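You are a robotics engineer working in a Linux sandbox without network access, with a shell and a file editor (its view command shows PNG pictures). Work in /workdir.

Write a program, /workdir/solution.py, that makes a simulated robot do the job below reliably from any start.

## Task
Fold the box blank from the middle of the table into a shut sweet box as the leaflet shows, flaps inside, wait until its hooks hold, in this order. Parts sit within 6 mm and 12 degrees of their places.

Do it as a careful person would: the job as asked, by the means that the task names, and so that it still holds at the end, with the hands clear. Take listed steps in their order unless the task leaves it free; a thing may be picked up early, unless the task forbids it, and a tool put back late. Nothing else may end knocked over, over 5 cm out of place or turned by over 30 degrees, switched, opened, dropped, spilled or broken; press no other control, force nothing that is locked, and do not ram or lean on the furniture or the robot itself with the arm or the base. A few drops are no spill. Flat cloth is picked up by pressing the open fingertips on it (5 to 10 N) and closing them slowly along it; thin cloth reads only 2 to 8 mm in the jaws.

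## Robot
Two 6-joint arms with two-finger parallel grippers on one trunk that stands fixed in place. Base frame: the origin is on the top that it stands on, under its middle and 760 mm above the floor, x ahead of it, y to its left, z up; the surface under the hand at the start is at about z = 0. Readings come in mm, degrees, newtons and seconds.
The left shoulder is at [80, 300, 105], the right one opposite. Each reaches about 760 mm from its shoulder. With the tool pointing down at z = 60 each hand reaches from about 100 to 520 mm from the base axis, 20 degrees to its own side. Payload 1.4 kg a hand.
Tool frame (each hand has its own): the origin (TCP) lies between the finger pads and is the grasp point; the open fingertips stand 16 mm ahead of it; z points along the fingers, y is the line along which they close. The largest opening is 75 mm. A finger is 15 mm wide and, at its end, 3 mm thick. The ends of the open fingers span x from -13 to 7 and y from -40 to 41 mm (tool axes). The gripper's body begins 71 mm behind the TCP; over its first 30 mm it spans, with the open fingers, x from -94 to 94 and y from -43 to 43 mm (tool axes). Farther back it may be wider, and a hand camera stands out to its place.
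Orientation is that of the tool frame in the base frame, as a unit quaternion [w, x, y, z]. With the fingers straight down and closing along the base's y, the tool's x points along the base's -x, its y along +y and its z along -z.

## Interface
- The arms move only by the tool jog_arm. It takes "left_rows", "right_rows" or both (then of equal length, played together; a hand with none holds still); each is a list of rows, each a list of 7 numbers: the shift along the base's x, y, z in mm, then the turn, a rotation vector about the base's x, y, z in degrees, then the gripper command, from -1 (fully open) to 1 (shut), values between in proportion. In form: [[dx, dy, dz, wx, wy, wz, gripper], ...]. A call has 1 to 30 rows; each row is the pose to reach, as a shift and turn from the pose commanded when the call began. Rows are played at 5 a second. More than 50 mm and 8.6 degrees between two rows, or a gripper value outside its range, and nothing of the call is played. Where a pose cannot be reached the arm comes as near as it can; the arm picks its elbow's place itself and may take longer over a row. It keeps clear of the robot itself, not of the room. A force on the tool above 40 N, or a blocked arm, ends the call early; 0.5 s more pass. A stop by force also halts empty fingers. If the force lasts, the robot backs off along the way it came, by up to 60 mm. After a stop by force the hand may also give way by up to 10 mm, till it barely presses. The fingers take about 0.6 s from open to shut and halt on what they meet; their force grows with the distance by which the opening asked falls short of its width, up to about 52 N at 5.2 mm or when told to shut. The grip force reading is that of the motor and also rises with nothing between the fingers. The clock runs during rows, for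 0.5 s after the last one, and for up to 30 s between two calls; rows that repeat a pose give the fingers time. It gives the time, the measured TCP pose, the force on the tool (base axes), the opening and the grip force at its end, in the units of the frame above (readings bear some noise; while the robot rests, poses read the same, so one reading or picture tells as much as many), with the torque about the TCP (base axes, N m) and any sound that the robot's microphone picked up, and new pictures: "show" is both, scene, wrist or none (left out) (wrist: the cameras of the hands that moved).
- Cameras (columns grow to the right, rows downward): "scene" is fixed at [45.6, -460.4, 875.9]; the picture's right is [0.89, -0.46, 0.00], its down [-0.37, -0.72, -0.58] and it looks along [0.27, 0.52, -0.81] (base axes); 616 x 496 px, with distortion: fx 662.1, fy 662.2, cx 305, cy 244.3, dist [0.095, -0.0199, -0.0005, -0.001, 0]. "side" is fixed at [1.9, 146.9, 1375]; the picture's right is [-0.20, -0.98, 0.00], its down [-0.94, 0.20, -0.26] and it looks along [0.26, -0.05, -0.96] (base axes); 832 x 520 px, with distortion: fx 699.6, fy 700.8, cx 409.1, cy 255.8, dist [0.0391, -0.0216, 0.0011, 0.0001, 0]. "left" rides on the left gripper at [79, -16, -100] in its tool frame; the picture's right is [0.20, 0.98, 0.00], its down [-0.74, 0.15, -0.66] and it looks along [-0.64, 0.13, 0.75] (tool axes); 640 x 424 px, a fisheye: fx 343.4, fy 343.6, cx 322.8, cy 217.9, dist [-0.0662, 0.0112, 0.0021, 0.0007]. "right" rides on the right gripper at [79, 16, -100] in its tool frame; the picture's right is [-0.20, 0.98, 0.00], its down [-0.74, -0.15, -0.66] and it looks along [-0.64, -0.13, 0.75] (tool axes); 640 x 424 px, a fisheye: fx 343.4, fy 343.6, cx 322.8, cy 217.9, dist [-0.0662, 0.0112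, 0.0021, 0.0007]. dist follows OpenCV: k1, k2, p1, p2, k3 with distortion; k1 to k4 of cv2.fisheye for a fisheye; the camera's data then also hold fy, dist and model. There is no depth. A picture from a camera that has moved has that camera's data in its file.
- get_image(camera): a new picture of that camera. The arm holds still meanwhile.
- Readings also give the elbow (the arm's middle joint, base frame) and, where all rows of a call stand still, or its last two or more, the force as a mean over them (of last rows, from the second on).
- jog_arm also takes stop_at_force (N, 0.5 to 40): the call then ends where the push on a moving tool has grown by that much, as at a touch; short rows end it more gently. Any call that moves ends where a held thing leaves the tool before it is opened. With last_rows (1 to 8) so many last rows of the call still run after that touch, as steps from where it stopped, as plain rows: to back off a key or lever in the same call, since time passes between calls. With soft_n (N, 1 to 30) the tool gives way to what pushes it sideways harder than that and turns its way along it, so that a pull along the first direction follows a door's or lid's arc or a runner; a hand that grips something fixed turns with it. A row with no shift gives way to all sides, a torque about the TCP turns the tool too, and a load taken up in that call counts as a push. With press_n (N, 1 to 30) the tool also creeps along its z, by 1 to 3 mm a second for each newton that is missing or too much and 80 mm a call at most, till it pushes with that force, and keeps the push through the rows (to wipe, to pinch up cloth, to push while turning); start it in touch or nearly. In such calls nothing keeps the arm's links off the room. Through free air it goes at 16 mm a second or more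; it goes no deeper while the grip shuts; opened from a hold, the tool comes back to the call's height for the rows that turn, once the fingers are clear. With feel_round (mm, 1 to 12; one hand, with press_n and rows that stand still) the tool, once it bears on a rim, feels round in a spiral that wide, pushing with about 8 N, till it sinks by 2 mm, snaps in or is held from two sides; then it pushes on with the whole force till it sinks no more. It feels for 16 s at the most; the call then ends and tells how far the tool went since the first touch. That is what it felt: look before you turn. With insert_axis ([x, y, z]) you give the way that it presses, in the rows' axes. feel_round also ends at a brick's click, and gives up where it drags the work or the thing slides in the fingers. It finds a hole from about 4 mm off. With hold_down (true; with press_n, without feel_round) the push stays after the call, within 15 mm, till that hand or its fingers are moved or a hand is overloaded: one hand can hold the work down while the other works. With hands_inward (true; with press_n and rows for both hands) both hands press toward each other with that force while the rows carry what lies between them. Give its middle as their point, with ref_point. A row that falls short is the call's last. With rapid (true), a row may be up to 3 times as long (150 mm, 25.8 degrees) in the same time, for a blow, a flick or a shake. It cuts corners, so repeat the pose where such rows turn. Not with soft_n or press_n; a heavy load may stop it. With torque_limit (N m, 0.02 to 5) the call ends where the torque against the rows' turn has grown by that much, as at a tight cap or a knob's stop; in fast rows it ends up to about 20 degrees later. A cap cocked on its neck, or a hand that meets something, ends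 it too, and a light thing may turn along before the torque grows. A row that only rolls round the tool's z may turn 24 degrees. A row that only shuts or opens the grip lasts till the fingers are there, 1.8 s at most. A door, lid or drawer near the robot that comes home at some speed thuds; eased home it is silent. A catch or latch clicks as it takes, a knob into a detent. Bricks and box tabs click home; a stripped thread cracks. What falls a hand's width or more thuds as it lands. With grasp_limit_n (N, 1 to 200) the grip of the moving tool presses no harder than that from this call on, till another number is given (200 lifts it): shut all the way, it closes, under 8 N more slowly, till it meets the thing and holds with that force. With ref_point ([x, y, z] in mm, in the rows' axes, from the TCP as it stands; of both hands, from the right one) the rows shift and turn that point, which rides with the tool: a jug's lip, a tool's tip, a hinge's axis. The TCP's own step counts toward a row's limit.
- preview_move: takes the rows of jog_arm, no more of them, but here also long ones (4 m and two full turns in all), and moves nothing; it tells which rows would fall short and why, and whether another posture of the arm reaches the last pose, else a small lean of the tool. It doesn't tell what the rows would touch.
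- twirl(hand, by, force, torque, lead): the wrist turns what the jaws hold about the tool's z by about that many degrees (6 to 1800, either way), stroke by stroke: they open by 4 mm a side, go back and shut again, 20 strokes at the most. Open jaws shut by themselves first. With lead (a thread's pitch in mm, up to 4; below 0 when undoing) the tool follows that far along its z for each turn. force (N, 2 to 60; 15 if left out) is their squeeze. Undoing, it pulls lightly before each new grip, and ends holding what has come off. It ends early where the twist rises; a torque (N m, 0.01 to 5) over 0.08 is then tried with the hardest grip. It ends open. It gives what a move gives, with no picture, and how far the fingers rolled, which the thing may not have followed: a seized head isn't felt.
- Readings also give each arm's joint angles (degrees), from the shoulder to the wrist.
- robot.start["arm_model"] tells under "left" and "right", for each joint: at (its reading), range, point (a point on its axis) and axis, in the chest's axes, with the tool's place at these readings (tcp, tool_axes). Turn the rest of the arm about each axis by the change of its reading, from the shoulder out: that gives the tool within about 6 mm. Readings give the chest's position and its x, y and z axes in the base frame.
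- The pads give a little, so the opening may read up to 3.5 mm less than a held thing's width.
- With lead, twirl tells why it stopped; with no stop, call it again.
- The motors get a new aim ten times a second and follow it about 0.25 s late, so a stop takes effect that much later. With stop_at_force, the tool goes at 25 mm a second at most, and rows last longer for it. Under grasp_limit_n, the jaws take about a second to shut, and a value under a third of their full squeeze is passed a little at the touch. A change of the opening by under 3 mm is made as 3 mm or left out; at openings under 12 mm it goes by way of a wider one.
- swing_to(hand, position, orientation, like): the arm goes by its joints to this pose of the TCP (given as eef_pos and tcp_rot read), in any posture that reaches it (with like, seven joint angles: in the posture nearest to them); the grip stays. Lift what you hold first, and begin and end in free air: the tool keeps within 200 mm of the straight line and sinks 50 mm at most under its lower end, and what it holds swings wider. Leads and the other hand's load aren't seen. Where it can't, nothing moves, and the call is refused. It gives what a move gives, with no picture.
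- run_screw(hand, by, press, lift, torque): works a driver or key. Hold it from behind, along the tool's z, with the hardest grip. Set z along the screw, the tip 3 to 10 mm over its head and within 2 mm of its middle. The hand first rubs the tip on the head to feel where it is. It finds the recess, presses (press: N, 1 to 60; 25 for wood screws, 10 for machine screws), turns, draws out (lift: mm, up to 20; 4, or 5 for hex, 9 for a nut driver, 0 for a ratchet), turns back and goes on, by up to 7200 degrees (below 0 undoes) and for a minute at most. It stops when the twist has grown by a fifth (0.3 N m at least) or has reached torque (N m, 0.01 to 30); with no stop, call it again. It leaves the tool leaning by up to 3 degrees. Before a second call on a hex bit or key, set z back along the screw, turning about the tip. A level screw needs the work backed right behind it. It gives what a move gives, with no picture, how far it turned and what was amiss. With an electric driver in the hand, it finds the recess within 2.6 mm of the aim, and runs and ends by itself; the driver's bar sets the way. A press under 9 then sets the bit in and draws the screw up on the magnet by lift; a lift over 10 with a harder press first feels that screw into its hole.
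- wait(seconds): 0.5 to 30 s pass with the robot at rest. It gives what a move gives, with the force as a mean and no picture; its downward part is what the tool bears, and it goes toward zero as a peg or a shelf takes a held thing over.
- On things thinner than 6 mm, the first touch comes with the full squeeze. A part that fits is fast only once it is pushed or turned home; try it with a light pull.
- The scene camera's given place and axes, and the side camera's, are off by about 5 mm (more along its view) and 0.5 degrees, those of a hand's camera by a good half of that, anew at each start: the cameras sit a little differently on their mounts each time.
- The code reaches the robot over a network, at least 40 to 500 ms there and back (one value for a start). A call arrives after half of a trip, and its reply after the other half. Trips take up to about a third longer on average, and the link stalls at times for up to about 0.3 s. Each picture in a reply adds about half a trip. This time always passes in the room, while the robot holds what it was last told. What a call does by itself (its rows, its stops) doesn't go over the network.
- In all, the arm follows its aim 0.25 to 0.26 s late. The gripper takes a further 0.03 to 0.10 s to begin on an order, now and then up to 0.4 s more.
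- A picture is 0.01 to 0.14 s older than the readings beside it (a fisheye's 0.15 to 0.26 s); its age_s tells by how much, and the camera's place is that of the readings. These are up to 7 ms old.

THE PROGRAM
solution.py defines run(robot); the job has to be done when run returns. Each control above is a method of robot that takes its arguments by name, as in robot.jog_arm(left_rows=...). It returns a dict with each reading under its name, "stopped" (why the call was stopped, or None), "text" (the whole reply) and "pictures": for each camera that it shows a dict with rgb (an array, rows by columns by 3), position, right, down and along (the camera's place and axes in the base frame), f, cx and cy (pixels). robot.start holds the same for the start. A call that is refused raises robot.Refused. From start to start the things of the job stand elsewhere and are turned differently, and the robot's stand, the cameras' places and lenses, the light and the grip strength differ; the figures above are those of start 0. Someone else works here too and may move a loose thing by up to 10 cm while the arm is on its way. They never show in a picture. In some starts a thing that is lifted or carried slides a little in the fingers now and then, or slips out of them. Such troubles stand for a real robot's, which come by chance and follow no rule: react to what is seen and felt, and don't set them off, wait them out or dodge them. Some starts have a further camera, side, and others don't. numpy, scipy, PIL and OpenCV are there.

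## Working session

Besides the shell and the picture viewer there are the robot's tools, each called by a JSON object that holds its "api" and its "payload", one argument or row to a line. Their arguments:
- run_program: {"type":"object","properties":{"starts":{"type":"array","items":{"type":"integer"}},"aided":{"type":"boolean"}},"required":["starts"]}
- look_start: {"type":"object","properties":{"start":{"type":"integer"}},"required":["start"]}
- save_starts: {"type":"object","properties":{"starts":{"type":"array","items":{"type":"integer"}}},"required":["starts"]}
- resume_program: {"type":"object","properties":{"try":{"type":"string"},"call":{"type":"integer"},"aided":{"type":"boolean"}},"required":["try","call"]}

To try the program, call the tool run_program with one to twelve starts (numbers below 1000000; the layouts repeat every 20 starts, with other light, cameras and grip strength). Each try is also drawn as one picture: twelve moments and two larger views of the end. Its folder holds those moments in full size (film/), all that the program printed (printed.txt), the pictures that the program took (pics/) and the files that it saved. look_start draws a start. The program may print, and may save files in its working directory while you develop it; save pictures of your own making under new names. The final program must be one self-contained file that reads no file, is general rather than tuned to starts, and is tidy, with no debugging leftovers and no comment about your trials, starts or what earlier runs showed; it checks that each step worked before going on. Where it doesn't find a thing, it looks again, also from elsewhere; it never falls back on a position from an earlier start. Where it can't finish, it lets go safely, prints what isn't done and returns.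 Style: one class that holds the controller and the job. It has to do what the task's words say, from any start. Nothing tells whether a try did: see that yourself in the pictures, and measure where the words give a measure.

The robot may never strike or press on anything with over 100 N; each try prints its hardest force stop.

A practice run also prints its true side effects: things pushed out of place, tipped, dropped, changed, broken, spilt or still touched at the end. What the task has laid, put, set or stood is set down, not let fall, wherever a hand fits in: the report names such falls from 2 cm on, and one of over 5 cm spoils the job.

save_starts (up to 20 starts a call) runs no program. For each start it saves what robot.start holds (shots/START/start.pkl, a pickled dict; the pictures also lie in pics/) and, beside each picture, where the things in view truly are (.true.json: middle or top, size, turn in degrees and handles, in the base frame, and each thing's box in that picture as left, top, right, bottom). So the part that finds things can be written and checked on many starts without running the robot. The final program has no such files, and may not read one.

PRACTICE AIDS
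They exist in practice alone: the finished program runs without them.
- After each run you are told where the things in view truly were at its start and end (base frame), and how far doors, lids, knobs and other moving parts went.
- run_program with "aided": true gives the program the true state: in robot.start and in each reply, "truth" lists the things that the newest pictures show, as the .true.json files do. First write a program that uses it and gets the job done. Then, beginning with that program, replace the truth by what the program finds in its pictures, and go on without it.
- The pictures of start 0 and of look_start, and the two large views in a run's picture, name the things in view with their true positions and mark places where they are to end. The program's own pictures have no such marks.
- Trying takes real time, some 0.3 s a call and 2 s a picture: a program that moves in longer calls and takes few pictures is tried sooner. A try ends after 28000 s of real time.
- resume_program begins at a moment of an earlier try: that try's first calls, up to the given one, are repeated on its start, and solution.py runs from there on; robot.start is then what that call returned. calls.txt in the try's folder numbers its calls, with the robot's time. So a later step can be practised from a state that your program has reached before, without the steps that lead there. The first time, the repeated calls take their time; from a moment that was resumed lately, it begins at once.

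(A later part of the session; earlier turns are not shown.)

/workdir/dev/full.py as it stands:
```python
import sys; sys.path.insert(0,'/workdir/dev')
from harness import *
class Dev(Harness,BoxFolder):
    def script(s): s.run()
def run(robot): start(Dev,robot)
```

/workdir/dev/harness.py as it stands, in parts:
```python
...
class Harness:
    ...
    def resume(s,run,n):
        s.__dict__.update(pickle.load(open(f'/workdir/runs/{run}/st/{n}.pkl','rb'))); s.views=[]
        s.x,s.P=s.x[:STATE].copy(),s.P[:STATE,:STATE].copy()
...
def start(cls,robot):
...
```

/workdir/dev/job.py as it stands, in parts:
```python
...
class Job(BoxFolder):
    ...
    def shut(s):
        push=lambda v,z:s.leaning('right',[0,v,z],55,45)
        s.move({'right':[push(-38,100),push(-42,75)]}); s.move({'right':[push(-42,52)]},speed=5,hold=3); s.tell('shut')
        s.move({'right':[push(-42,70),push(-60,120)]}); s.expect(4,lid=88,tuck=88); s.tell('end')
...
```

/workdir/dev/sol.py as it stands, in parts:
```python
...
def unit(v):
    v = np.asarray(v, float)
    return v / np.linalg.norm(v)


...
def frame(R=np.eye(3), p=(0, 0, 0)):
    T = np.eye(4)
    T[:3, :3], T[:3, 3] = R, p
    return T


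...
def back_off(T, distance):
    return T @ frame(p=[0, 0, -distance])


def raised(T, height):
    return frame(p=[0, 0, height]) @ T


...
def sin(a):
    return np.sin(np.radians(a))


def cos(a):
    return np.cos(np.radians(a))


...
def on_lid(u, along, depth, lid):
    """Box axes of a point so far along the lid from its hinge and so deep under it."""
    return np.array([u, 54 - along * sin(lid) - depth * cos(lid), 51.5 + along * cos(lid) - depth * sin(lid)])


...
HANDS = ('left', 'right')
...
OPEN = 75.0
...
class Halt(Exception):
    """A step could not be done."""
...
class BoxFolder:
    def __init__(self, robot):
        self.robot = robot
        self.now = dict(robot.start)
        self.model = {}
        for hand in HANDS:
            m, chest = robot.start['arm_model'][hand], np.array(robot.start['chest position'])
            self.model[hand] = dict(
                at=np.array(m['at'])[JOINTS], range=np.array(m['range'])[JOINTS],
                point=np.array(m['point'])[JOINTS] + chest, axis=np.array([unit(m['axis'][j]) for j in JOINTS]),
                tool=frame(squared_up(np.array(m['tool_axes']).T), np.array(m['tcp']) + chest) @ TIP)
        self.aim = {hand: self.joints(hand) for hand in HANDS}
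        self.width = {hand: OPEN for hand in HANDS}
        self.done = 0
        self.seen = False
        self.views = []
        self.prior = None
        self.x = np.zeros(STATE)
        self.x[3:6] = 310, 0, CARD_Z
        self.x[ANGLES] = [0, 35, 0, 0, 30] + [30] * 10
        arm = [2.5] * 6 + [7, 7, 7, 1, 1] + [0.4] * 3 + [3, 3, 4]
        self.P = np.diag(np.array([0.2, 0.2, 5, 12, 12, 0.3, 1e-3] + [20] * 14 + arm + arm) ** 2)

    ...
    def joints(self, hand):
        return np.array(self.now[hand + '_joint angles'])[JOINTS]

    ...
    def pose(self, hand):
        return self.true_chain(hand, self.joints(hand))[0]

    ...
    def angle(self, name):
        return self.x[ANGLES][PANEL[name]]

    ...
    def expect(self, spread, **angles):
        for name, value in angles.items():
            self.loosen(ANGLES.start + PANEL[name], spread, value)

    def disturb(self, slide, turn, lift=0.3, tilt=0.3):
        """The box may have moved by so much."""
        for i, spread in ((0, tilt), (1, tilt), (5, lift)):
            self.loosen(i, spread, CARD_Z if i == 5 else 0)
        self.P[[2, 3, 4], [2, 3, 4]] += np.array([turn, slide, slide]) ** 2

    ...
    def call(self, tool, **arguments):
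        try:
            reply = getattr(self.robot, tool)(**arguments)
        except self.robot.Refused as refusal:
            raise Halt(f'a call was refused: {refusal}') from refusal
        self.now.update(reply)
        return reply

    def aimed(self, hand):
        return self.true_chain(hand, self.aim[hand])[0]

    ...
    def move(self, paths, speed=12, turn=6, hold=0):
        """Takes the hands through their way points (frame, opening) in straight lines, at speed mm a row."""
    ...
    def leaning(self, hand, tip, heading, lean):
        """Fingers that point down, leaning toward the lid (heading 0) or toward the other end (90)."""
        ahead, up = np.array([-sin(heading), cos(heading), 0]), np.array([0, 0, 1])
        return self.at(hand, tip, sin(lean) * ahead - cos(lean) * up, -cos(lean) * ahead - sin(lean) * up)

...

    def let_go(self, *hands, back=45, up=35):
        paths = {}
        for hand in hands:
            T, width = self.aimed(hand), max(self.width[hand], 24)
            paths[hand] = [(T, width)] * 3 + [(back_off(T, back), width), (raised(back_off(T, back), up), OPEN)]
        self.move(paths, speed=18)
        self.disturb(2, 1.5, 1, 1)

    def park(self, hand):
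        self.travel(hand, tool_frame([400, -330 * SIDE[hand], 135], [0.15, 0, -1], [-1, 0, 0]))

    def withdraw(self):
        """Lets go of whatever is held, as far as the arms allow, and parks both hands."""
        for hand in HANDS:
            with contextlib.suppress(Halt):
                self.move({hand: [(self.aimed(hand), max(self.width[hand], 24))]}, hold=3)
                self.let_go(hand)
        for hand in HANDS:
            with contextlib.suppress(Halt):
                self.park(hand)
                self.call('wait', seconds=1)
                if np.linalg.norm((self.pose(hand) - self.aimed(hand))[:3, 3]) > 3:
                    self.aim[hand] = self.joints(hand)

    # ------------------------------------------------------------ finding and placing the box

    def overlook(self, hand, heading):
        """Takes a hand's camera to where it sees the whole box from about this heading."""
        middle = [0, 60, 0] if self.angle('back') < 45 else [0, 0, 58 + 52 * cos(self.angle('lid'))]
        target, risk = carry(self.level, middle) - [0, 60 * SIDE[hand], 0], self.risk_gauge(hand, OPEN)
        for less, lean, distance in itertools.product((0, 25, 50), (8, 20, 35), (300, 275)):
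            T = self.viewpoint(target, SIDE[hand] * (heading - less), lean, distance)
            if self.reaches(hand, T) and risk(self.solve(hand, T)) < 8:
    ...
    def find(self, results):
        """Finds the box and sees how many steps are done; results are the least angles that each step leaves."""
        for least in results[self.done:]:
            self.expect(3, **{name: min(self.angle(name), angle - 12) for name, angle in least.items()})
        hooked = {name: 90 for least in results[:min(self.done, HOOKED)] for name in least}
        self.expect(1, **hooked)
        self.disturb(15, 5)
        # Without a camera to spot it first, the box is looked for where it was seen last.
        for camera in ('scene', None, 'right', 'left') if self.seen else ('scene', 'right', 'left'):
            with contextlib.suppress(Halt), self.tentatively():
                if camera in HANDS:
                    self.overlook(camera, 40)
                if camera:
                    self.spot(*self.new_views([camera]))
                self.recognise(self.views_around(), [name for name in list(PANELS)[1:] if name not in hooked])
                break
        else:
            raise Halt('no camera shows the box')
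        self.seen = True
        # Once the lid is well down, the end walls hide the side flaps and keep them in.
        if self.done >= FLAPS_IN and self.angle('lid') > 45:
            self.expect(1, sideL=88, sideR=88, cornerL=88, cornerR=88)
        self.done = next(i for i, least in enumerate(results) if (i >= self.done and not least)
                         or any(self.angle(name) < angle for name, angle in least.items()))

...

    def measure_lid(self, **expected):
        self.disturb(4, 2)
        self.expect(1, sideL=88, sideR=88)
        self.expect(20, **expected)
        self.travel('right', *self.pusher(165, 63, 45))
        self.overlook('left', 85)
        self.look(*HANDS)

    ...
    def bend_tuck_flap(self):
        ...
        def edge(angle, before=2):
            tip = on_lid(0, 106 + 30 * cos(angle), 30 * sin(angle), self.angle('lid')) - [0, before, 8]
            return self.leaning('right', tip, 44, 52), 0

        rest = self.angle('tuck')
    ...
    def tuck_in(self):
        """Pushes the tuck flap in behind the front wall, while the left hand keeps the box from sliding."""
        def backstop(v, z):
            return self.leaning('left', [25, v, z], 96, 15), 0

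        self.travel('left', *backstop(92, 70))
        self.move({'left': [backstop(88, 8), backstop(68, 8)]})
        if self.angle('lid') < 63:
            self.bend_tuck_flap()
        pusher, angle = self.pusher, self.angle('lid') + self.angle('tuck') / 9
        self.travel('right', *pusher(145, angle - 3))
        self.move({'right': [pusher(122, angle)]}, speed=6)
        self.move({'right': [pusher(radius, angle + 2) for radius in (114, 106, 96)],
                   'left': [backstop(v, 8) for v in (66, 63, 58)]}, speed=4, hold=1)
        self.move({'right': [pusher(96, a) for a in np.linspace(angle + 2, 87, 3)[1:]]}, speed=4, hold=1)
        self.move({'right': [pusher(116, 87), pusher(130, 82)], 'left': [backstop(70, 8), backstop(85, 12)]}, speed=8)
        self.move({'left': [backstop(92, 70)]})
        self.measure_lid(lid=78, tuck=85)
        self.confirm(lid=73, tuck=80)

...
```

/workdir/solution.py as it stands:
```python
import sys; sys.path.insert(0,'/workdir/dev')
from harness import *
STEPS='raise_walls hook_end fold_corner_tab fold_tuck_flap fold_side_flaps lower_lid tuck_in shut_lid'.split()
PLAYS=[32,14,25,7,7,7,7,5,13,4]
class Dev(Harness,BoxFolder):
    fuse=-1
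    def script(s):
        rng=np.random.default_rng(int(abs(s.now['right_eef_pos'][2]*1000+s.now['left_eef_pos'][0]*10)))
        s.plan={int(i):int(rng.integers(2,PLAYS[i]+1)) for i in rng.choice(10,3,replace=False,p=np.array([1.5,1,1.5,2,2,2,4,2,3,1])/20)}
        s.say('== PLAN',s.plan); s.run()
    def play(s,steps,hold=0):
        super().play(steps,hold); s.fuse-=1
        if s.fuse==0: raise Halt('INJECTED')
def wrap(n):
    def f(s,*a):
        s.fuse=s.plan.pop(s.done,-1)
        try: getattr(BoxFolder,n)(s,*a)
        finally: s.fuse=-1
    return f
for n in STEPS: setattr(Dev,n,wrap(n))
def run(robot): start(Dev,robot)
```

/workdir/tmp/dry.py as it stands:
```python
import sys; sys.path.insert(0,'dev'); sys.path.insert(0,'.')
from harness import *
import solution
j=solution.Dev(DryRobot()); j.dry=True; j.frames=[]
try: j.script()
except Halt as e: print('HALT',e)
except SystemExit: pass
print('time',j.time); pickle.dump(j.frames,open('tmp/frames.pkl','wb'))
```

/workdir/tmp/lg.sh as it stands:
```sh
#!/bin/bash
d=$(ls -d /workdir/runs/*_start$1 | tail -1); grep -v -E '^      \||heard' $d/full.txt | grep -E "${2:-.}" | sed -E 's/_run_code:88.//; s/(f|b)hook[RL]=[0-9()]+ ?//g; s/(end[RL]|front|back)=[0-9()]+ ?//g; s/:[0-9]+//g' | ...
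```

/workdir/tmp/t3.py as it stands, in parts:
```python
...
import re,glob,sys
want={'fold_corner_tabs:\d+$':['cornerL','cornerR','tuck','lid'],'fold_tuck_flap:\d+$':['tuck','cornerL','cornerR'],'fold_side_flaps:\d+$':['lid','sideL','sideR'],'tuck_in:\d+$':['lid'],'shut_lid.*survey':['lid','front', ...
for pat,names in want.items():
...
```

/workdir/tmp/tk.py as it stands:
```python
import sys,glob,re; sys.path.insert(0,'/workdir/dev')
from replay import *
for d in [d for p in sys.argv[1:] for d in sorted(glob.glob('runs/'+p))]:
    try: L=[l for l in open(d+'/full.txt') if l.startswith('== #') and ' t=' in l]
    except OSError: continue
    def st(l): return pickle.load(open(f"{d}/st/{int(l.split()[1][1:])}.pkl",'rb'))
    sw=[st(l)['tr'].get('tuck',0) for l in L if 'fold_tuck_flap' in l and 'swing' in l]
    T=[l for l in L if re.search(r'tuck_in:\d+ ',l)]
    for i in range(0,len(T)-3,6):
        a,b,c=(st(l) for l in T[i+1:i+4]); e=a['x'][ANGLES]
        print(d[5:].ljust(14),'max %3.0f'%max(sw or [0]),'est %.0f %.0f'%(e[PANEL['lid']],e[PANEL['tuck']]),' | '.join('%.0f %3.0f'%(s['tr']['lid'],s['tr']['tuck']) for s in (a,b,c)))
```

```bash
cd /workdir
for r in 063_start807 059_start712 059_start700 059_start715; do echo "--- $r"; grep -A1 -E '^== #[0-9]+ t=[0-9]+ [^ ]*fold_side_flaps:(1205|1209|1215) ' runs/$r/full.txt | grep -v '^--' | sed -E 's/_run_code:88.//; s/f:[0-9]+.//; s/fold_side_flaps://; s/ \[[-0-9. ]+\] F/ F/g; s/ w [0-9.]+//g' | head -12| cut -c1-190; done; grep -E '^#(265|270) look' runs/063_start807/full.txt | sed -E 's/(f|b)hook[RL]=[0-9()?]+ ?//g; s/(end[RL]|front|back)=[0-9()]+ ?//g' | cut -c28-260
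```

```text
--- 063_start807
== #267 t=510 1205 268 -15 1 y-89 t0 sideL=97 sideR=104 cornerR=105 cornerL=97 lid=-3
      | l at [-100.2   46.8  118.7] err [-1.3  3.   0.1] F [1.7 0.5 1.2] | r at [101.1  47.7 118.8] err [2.  3.9 0.5] F [ 1.4 -1.2 -1.1]
== #271 t=516 1209 269 -15 1 y-89 t1 sideL=99 cornerL=99
      | l at [-101.3   46.5  116.6] err [-2.5  2.  -1.7] F [-2.3 -1.5 -1.6] | r at [100.1  47.5 117.4] err [ 0.9  3.  -0.5] F [ 0.3 -1.6 -1. ]
== #272 t=520 1215 268 -20 1 y-88 t0 sideL=56 sideR=61 cornerR=64 cornerL=59 lid=8
      | l at [-96.5  -3.9  67.2] err [ 1.7  2.2 -0.8] F [ 2.8  1.3 -0.9] | r at [97.  -2.3 67.7] err [-1.5  3.8  0.2] F [-1.4  0.   1.9]
== #303 t=596 1205 268 -22 1 y-87 t0 sideL=96 sideR=100 cornerR=102 cornerL=100 tuck=45
      | l at [-100.7   32.2  113.3] err [-1.9  2.  -0.7] F [ 2.  -0.7  1.9] | r at [102.1  29.8 114.5] err [ 2.9 -0.4  0.7] F [-1.2  0.7  0.2]
== #307 t=603 1209 269 -24 1 y-87 t0 
      | l at [-100.8   33.5  112.9] err [-2.1  2.3 -1.5] F [1.1 0.8 0.2] | r at [101.7  30.4 113.6] err [ 2.3 -0.8 -0.2] F [-0.9  0.4  1.6]
== #308 t=606 1215 269 -24 1 y-86 t0 sideL=94 sideR=94 cornerR=96 cornerL=94 lid=36
      | l at [-98.9  -5.1  66.4] err [-0.8  1.1 -1.7] F [-1.2  0.5  1.4] | r at [99.6 -6.1 66.5] err [ 1.   0.1 -1. ] F [ 1.9 -1.6 -1.8]
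--- 059_start712
== #194 t=368 1205 286 -16 1 y-90 t0 sideL=99 sideR=103 cornerR=104 cornerL=99
      | l at [-100.8   44.9  118.3] err [-1.9  0.8  0.2] F [2.  1.6 0.7] | r at [100.3  44.4 117.4] err [ 1.2  0.3 -0.5] F [-0.4  1.4  1.6]
== #198 t=374 1209 286 -16 1 y-91 t0 sideL=102 cornerL=102
      | l at [-100.8   44.   118.3] err [-2.1  0.5 -0.1] F [-2.2 -2.1  0. ] | r at [100.4  44.  118.1] err [1.1 0.5 0.1] F [-0.2 -0.3  1. ]
== #199 t=378 1215 284 -17 1 y-91 t0 sideR=88 sideL=88 cornerR=90 cornerL=91 lid=28
      | l at [-98.6  -5.   68.7] err [-0.4  1.   0.3] F [ 1.4 -0.9  3. ] | r at [99.3 -6.  67.8] err [ 0.8 -0.  -0. ] F [ 1.3 -0.6  2. ]
--- 059_start700
== #194 t=388 1205 272 -8 1 y-91 t0 sideL=95 sideR=96 cornerR=97 cornerL=95
      | l at [-101.    45.4  119.4] err [-2.3  1.   0.5] F [ 1.9 -0.4  1.8] | r at [102.3  45.  118.1] err [ 3.   0.6 -0.3] F [-1.   0.3  1.1]
== #198 t=394 1209 272 -8 1 y-91 t0 
      | l at [-101.1   43.6  118.7] err [-2.3  0.3 -0.2] F [1.4 0.4 1.4] | r at [101.9  44.2 118.3] err [ 2.7  0.9 -0.2] F [-0.4 -1.2  0.5]
== #199 t=399 1215 272 -7 1 y-91 t0 cornerR=99 lid=38
      | l at [-99.6  -5.7  69.2] err [-1.4  0.6  0.7] F [-1.2  0.6  2.2] | r at [98.9 -6.1 69. ] err [0.4 0.2 1. ] F [-0.2  1.2  1.9]
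--- 059_start715
== #194 t=372 1205 258 -6 1 y-94 t0 sideL=99 sideR=98 cornerR=98 cornerL=100
      | l at [-100.8   45.4  117.4] err [-1.8 -0.2 -1.1] F [1.5 0.5 1. ] | r at [101.6  46.4 117.8] err [ 2.6  0.7 -0.6] F [ 2.4 -1.9 -3.7]
== #198 t=378 1209 258 -6 1 y-94 t0 sideL=102 cornerL=102
      | l at [-101.    44.3  117.2] err [-2.1 -0.6 -1.2] F [-1.5 -1.3 -0.3] | r at [ 99.8  45.6 118.1] err [ 0.7  0.8 -0.2] F [ 2.  -0.9 -1. ]
== #199 t=383 1215 256 -7 1 y-94 t0 sideR=88 sideL=88 cornerR=90 cornerL=91 lid=28
      | l at [-98.2  -5.2  67.8] err [ 0.1  0.7 -0.4] F [-1.7  0.1  2. ] | r at [98.7 -6.2 68.4] err [ 0.3 -0.3  0.4] F [ 1.4 -0.1  2. ]
 share 0.72 pose [ -0.1   0.  -89.7 272.9 -15.2   1.3] true [266.0, -13.0, 1.0] lid=-4(-4) tuck=48(47) sideR=18(17) cornerR=61(60) sideL=15(16) cornerL=55(55) 1.1s
 share 0.72 pose [ -0.1  -0.1 -89.7 275.9 -16.3   1.6] true [268.0, -15.0, 1.0] lid=-4(-3) tuck=45(45) sideR=93(104) cornerR=94(105)? sideL=96(97) cornerL=95(97)? 0.6s
```

```bash
cd /workdir; python - <<'E'
s=open('dev/sol.py').read()
old='''            tip = on_lid(0, 106 + 30 * cos(angle), 30 * sin(angle), self.angle('lid')) - [0, before, 8]
            return self.leaning('right', tip, 44, 52), 0
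'''
new='''            lid = self.angle('lid') + (angle - rest) / 20
            return self.leaning('right', on_lid(0, 106 + 30 * cos(angle), 30 * sin(angle), lid) - [0, before, 8],
                                44, 52), 0
'''
assert old in s; s=s.replace(old,new)
old="self.angle('lid') + self.angle('tuck') / 9"
assert old in s; s=s.replace(old,"self.angle('lid') + self.angle('tuck') / 12")
old='''        for hand in HANDS:
            with contextlib.suppress(Halt):
                self.move({hand: [(self.aimed(hand), max(self.width[hand], 24))]}, hold=3)
                self.let_go(hand)
'''
new='''        for hand in HANDS:
            # A hand that leans on the box makes room for its fingers as they open.
            with contextlib.suppress(Halt):
                T = self.pose(hand)
                aside = frame(p=[*12 * unit(T[:2, 3] - self.x[3:5]), 0])
                self.move({hand: [(aside @ T, max(self.width[hand], 24))]}, hold=3)
            with contextlib.suppress(Halt):
                self.let_go(hand)
'''
assert old in s; s=s.replace(old,new)
open('dev/sol.py','w').write(s)
E
cat > tmp/probe4.py <<'E'
import sys; sys.path.insert(0,'/workdir/dev')
from harness import *
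RUN,N='059_start710',211
class Dev(Harness,BoxFolder):
    def play(s,*a,**k):
        super().play(*a,**k); print(s.n,'lid',s.tr['lid'],'tuck',s.tr['tuck'],s.tb['centre'],s.tb['yaw'],s.tb['tilt'])
        if s.n==220: raise Halt('test')
    def script(s):
        s.resume(RUN,N)
        try: s.tuck_in()
        except Halt: s.withdraw()
def run(robot): start(Dev,robot)
E
cp tmp/probe4.py solution.py
```

```text
(no output)
```

{"api": "resume_program", "payload": {
  "try": "059_start710",
  "call": 211,
  "aided": true
}}

```text
start 710: the program ran to its end; ended at 457 s after 17 calls; force stops 0; side effects: none; picture: runs/064_start710/film.png
truly, at the start (base frame, mm): box blank middle [290.0, -10.0, 1.0], turned -81.0 degrees; far front hook tab middle [426.0, 342.0, 26.0], turned to 20.0 degrees (shut 90.0, open 0.0); far lid corner tab middle [359.0, 224.0, 14.0], turned to 16.0 degrees (shut 90.0, open 0.0); far front hook tab middle [355.0, 400.0, 12.0], turned to -0.0 degrees (shut 90.0, open 0.0); far end wall middle [478.0, 396.0, 25.0], turned to 22.0 degrees (shut 90.0, open 0.0); front wall middle [342.0, 408.0, 20.0], turned to 13.0 degrees (shut 90.0, open 0.0); near lid corner tab middle [343.0, 399.0, 3.0], turned to 0.0 degrees (shut 90.0, open 0.0); near lid corner tab middle [334.0, 395.0, 2.0], turned to 0.0 degrees (shut 90.0, open 0.0); mobile phone middle [311.0, -378.0, 5.0], turned -93.0 degrees; near lid corner tab middle [337.0, 410.0, 4.0], turned to 0.0 degrees (shut 90.0, open 0.0); far lid side flap middle [367.0, 161.0, 11.0], turned to 33.9 degrees (shut 90.0, open 0.0); near lid corner tab middle [300.0, 392.0, 1.0], turned to 0.0 degrees (shut 90.0, open 0.0); box blank middle [392.0, 468.0, 16.0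], turned -130.0 degrees; tuck flap middle [256.0, 210.0, 9.0], turned to 34.0 degrees (shut 90.0, open 0.0); near lid side flap middle [603.0, -261.0, 139.0], turned to 88.7 degrees (shut 90.0, open 0.0); front wall middle [322.0, 462.0, 14.0], turned to -0.0 degrees (shut 90.0, open 0.0)
truly, at the end (base frame, mm): box blank middle [299.0, -14.0, 1.0], turned -164.0 degrees; far front hook tab middle [426.0, 342.0, 26.0], turned to 20.0 degrees (shut 90.0, open 0.0); far end wall middle [478.0, 396.0, 25.0], turned to 22.0 degrees (shut 90.0, open 0.0); far front hook tab middle [355.0, 400.0, 12.0], turned to -0.0 degrees (shut 90.0, open 0.0); front wall middle [342.0, 408.0, 20.0], turned to 13.0 degrees (shut 90.0, open 0.0); mobile phone middle [311.0, -378.0, 5.0], turned -93.0 degrees; near lid corner tab middle [343.0, 399.0, 3.0], turned to 0.0 degrees (shut 90.0, open 0.0); phone side key middle [326.0, -417.0, 5.0], slid to -0.0 (shut 0.0, open 1.0); near lid corner tab middle [334.0, 395.0, 2.0], turned to 0.0 degrees (shut 90.0, open 0.0); near lid corner tab middle [337.0, 410.0, 4.0], turned to 0.0 degrees (shut 90.0, open 0.0); near lid corner tab middle [300.0, 392.0, 1.0], turned to 0.0 degrees (shut 90.0, open 0.0); box blank middle [392.0, 468.0, 16.0], turned -130.0 degrees; front wall middle [322.0, 462.0, 14.0], turned to -0.0 degrees (shut 90.0, open 0.0); far back hook tab middle [523.0, 458.0, 23.0], turned to 22.0 degrees (shut 90.0, open 0.0); near lid side flap middle [603.0, -261.0, 139.0], turned to 88.7 degrees (shut 90.0, open 0.0); near lid side flap middle [599.0, -431.0, 138.0], turned to 88.7 degrees (shut 90.0, open 0.0)
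truly, parts that move: far front hook tab turns from 90 (shut) to 0 (open) degrees: 20 at the start, 20 to 20 on the way, 20 at the end; far lid corner tab turns from 90 (shut) to 0 (open) degrees: 16 at the start, 16 to 89.4 on the way, 89.1 at the end; far front hook tab turns from 90 (shut) to 0 (open) degrees: -0 at the start, -0 to -0 on the way, -0 at the end; far end wall turns from 90 (shut) to 0 (open) degrees: 22 at the start, 22 to 89.7 on the way, 22 at the end; front wall turns from 90 (shut) to 0 (open) degrees: 13 at the start, 13 to 13 on the way, 13 at the end; near lid corner tab turns from 90 (shut) to 0 (open) degrees: 0 at the start, 0 to 0 on the way, 0 at the end; near lid corner tab turns from 90 (shut) to 0 (open) degrees: 0 at the start, 0 to 0 on the way, 0 at the end; near lid corner tab turns from 90 (shut) to 0 (open) degrees: 0 at the start, 0 to 0 on the way, 0 at the end
212 lid 56.9 tuck 42.7 [279.0, -21.0, 1.0] 176.0 0
213 lid 56.9 tuck 42.7 [279.0, -21.0, 1.0] 176.0 0
214 lid 56.9 tuck 42.7 [279.0, -21.0, 1.0] 176.0 0
215 lid 57.2 tuck 97.8 [281.0, -21.0, 1.0] 176.0 0
216 lid 55.8 tuck 53.5 [281.0, -21.0, 1.0] 176.0 0
217 lid 55.5 tuck 53.4 [280.0, -21.0, 1.0] 176.0 0
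218 lid 55.3 tuck 53.3 [280.0, -21.0, 1.0] 176.0 0
219 lid 55.9 tuck 101.9 [278.0, -21.0, 1.0] 176.0 1
220 lid 78.8 tuck 101.9 [280.0, -22.0, 1.0] 176.0 0
221 lid 78.7 tuck 101.9 [283.0, -21.0, 1.0] 178.0 0
222 lid 85.7 tuck 90.3 [303.0, -12.0, 39.0] -170.0 29
223 lid 86.0 tuck 90.6 [299.0, -14.0, 1.0] -164.0 0
224 lid 86.0 tuck 90.6 [299.0, -14.0, 1.0] -164.0 0
225 lid 86.0 tuck 90.6 [299.0, -14.0, 1.0] -164.0 0
227 lid 86.0 tuck 90.6 [299.0, -14.0, 1.0] -164.0 0
```

```bash
cd /workdir; python - <<'E'
s=open('dev/sol.py').read()
old=s[s.index('    def withdraw(self):'):s.index('    # ------------------------------------------------------------ finding and placing')]
new='''    def ease_off(self, hand):
        """Opens a hand a little and steps it away from the box, on which it may be leaning."""
        T = self.pose(hand)
        away = frame(p=[*12 * unit(T[:2, 3] - self.x[3:5]), 0])
        self.move({hand: [(away @ T, max(self.width[hand], 24))]}, hold=3)

    def withdraw(self):
        """Lets go of whatever is held, as far as the arms allow, and parks both hands."""
        for action, hand in itertools.product((self.ease_off, self.let_go), HANDS):
            with contextlib.suppress(Halt):
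                action(hand)
        for hand in HANDS:
            with contextlib.suppress(Halt):
                self.move({hand: [(self.aimed(hand), max(self.width[hand], 24))]})
                self.park(hand)
                self.call('wait', seconds=1)
                if np.linalg.norm((self.pose(hand) - self.aimed(hand))[:3, 3]) > 3:
                    self.aim[hand] = self.joints(hand)

'''
s=s.replace(old,new)
old='''            self.expect(1, sideL=88, sideR=88, cornerL=88, cornerR=88)
        self.done = next('''
new='''            self.expect(1, cornerL=88, cornerR=88)
            self.measure_lid(lid=self.angle('lid'), tuck=self.angle('tuck'))
        self.done = next('''
assert old in s; s=s.replace(old,new)
old='''    def measure_lid(self, **expected):
'''
new='''    def measure_lid(self, **expected):
        """Measures the box from close by, with the right arm about as it stands when it pushes the lid."""
'''
s=s.replace(old,new)
open('dev/sol.py','w').write(s)
E
cat > tmp/probe4.py <<'E'
import sys; sys.path.insert(0,'/workdir/dev')
from harness import *
RUN,N='059_start710',211
class Dev(Harness,BoxFolder):
    def play(s,*a,**k):
        super().play(*a,**k)
        if s.n==220: raise Halt('test')
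    def script(s):
        s.resume(RUN,N)
        try: s.tuck_in()
        except Halt: s.withdraw()
        s.run()
def run(robot): start(Dev,robot)
E
cp tmp/probe4.py solution.py
```

```text
(no output)
```

{"api": "resume_program", "payload": {
  "try": "059_start710",
  "call": 211,
  "aided": true
}}

```text
start 710: the program ran to its end; ended at 528 s after 54 calls; force stops 0; side effects: none; picture: runs/065_start710/film.png
truly, at the start (base frame, mm): box blank middle [290.0, -10.0, 1.0], turned -81.0 degrees; far front hook tab middle [426.0, 342.0, 26.0], turned to 20.0 degrees (shut 90.0, open 0.0); far lid corner tab middle [359.0, 224.0, 14.0], turned to 16.0 degrees (shut 90.0, open 0.0); far front hook tab middle [355.0, 400.0, 12.0], turned to -0.0 degrees (shut 90.0, open 0.0); far end wall middle [478.0, 396.0, 25.0], turned to 22.0 degrees (shut 90.0, open 0.0); front wall middle [342.0, 408.0, 20.0], turned to 13.0 degrees (shut 90.0, open 0.0); near lid corner tab middle [343.0, 399.0, 3.0], turned to 0.0 degrees (shut 90.0, open 0.0); near lid corner tab middle [334.0, 395.0, 2.0], turned to 0.0 degrees (shut 90.0, open 0.0); mobile phone middle [311.0, -378.0, 5.0], turned -93.0 degrees; near lid corner tab middle [337.0, 410.0, 4.0], turned to 0.0 degrees (shut 90.0, open 0.0); far lid side flap middle [367.0, 161.0, 11.0], turned to 33.9 degrees (shut 90.0, open 0.0); near lid corner tab middle [300.0, 392.0, 1.0], turned to 0.0 degrees (shut 90.0, open 0.0); box blank middle [392.0, 468.0, 16.0], turned -130.0 degrees; tuck flap middle [256.0, 210.0, 9.0], turned to 34.0 degrees (shut 90.0, open 0.0); near lid side flap middle [603.0, -261.0, 139.0], turned to 88.7 degrees (shut 90.0, open 0.0); front wall middle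 [322.0, 462.0, 14.0], turned to -0.0 degrees (shut 90.0, open 0.0)
truly, at the end (base frame, mm): far front hook tab middle [426.0, 342.0, 26.0], turned to 20.0 degrees (shut 90.0, open 0.0); far end wall middle [478.0, 396.0, 25.0], turned to 22.0 degrees (shut 90.0, open 0.0); far front hook tab middle [355.0, 400.0, 12.0], turned to -0.0 degrees (shut 90.0, open 0.0); front wall middle [342.0, 408.0, 20.0], turned to 13.0 degrees (shut 90.0, open 0.0); mobile phone middle [311.0, -378.0, 5.0], turned -93.0 degrees; near lid corner tab middle [343.0, 399.0, 3.0], turned to 0.0 degrees (shut 90.0, open 0.0); phone side key middle [326.0, -417.0, 5.0], slid to -0.0 (shut 0.0, open 1.0); near lid corner tab middle [334.0, 395.0, 2.0], turned to 0.0 degrees (shut 90.0, open 0.0); near lid corner tab middle [337.0, 410.0, 4.0], turned to 0.0 degrees (shut 90.0, open 0.0); near lid corner tab middle [300.0, 392.0, 1.0], turned to 0.0 degrees (shut 90.0, open 0.0); box blank middle [392.0, 468.0, 16.0], turned -130.0 degrees; front wall middle [322.0, 462.0, 14.0], turned to -0.0 degrees (shut 90.0, open 0.0); far back hook tab middle [523.0, 458.0, 23.0], turned to 22.0 degrees (shut 90.0, open 0.0); near lid side flap middle [603.0, -261.0, 139.0], turned to 88.7 degrees (shut 90.0, open 0.0); near lid side flap middle [599.0, -431.0, 138.0], turned to 88.7 degrees (shut 90.0, open 0.0); near front hook tab middle [264.0, 478.0, 30.0], turned to 36.0 degrees (shut 90.0, open 0.0)
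truly, parts that move: far front hook tab turns from 90 (shut) to 0 (open) degrees: 20 at the start, 20 to 20 on the way, 20 at the end; far lid corner tab turns from 90 (shut) to 0 (open) degrees: 16 at the start, 16 to 89.4 on the way, 89 at the end; far front hook tab turns from 90 (shut) to 0 (open) degrees: -0 at the start, -0 to -0 on the way, -0 at the end; far end wall turns from 90 (shut) to 0 (open) degrees: 22 at the start, 22 to 89.7 on the way, 22 at the end; front wall turns from 90 (shut) to 0 (open) degrees: 13 at the start, 13 to 13 on the way, 13 at the end; near lid corner tab turns from 90 (shut) to 0 (open) degrees: 0 at the start, 0 to 0 on the way, 0 at the end; near lid corner tab turns from 90 (shut) to 0 (open) degrees: 0 at the start, 0 to 0 on the way, 0 at the end; near lid corner tab turns from 90 (shut) to 0 (open) degrees: 0 at the start, 0 to 0 on the way, 0 at the end
The box is folded and shut.
```

```bash
cd /workdir; tmp/lg.sh 710 '^== ' | grep -vE 'overlook|park|travel' | cut -c4-140 | tail -22
```

```text
#213 t=422 tuck_in 279 -21 1 y-94 t0 
#215 t=427 tuck_in/bend_tuck_flap 280 -21 1 y-94 t0 tuck=99
#216 t=430 tuck_in/bend_tuck_flap 280 -21 1 y-94 t0 tuck=54
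#218 t=433 tuck_in 280 -21 1 y-94 t0 
#219 t=436 tuck_in 279 -21 1 y-94 t1 tuck=102
#220 t=439 tuck_in 280 -22 1 y-94 t0 lid=78
#220 HALT step 8: test
#221 t=440 withdraw/ease_off 283 -22 1 y-91 t0 
#222 t=442 withdraw/ease_off 285 -25 1 y-87 t0 tuck=96
#223 t=444 withdraw/let_go 300 -19 23 y-82 t21 
#224 t=447 withdraw/let_go 290 -21 1 y-77 t0 lid=80
#225 t=448 withdraw/withdraw 290 -21 1 y-77 t0 
#228 t=454 withdraw/withdraw 290 -21 1 y-77 t0 
#242   seen 0.74 find/recognise sideL=82(89) sideR=80(89)
#247   seen 0.83 find/measure_lid tuck=100(94)
#247 FOUND done=9 [-76.5 290.3 -16.2]
#249 t=491 shut_lid 290 -21 1 y-77 t0 tuck=85 lid=92
#250 t=494 shut_lid 290 -21 1 y-77 t0 
#262   seen 0.76 shut_lid sideL=76(89) sideR=82(89) tuck=100(85)
END cornerR=89 sideR=89 tuck=85 cornerL=89 sideL=89 lid=92 
```

```bash
cd /workdir; python - <<'E'
s=open('dev/sol.py').read()
old='''    def let_go(self, *hands, back=45, up=35):
        paths = {}
        for hand in hands:
            T, width = self.aimed(hand), max(self.width[hand], 24)
            paths[hand] = [(T, width)] * 3 + [(back_off(T, back), width), (raised(back_off(T, back), up), OPEN)]
        self.move(paths, speed=18)
        self.disturb(2, 1.5, 1, 1)
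'''
new='''    def let_go(self, hand, back=45, up=35, opening=OPEN):
        T, width = self.aimed(hand), max(self.width[hand], 24)
        clear = back_off(T, back)
        self.move({hand: [(T, width)] * 3 + [(clear, width), (raised(clear, up), max(width, opening))]}, speed=18)
        self.disturb(2, 1.5, 1, 1)
'''
assert old in s; s=s.replace(old,new)
s=s.replace("itertools.product((self.ease_off, self.let_go), HANDS)","itertools.product((self.ease_off, partial(self.let_go, opening=0)), HANDS)")
old='''            lid = self.angle('lid') + (angle - rest) / 20
            return self.leaning('right', on_lid(0, 106 + 30 * cos(angle), 30 * sin(angle), lid) - [0, before, 8],
                                44, 52), 0

        rest = self.angle('tuck')
'''
new='''            tip = on_lid(0, 106 + 30 * cos(angle), 30 * sin(angle), lid + (angle - rest) / 20) - [0, before, 8]
            return self.leaning('right', tip, 44, 52), 0

        lid, rest = self.angle('lid'), self.angle('tuck')
'''
assert old in s; s=s.replace(old,new)
open('dev/sol.py','w').write(s)
E
grep -n 'let_go(' dev/sol.py; awk 'length>120' dev/sol.py; python -m pyflakes dev/sol.py 2>&1 | head; cp dev/sol.py dev/sol_v9.py; cp dev/full.py solution.py; python tmp/dry.py | tail -2
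```

```text
826:    def let_go(self, hand, back=45, up=35, opening=OPEN):
980:        self.let_go(hand)
1001:        self.let_go('right')
1008:        self.let_go('right')
1012:        self.let_go('right', back=35, up=20)
1118:        self.let_go(OTHER[hand])
1136:        self.let_go(hand, up=10)
1149:        self.let_go('right', up=10)
1165:        self.let_go('right', up=10)
python3.13: No module named pyflakes
== #0 HALT step 9: the crease "lid" is seen at 85 degrees only
time 346.90000000000066
```

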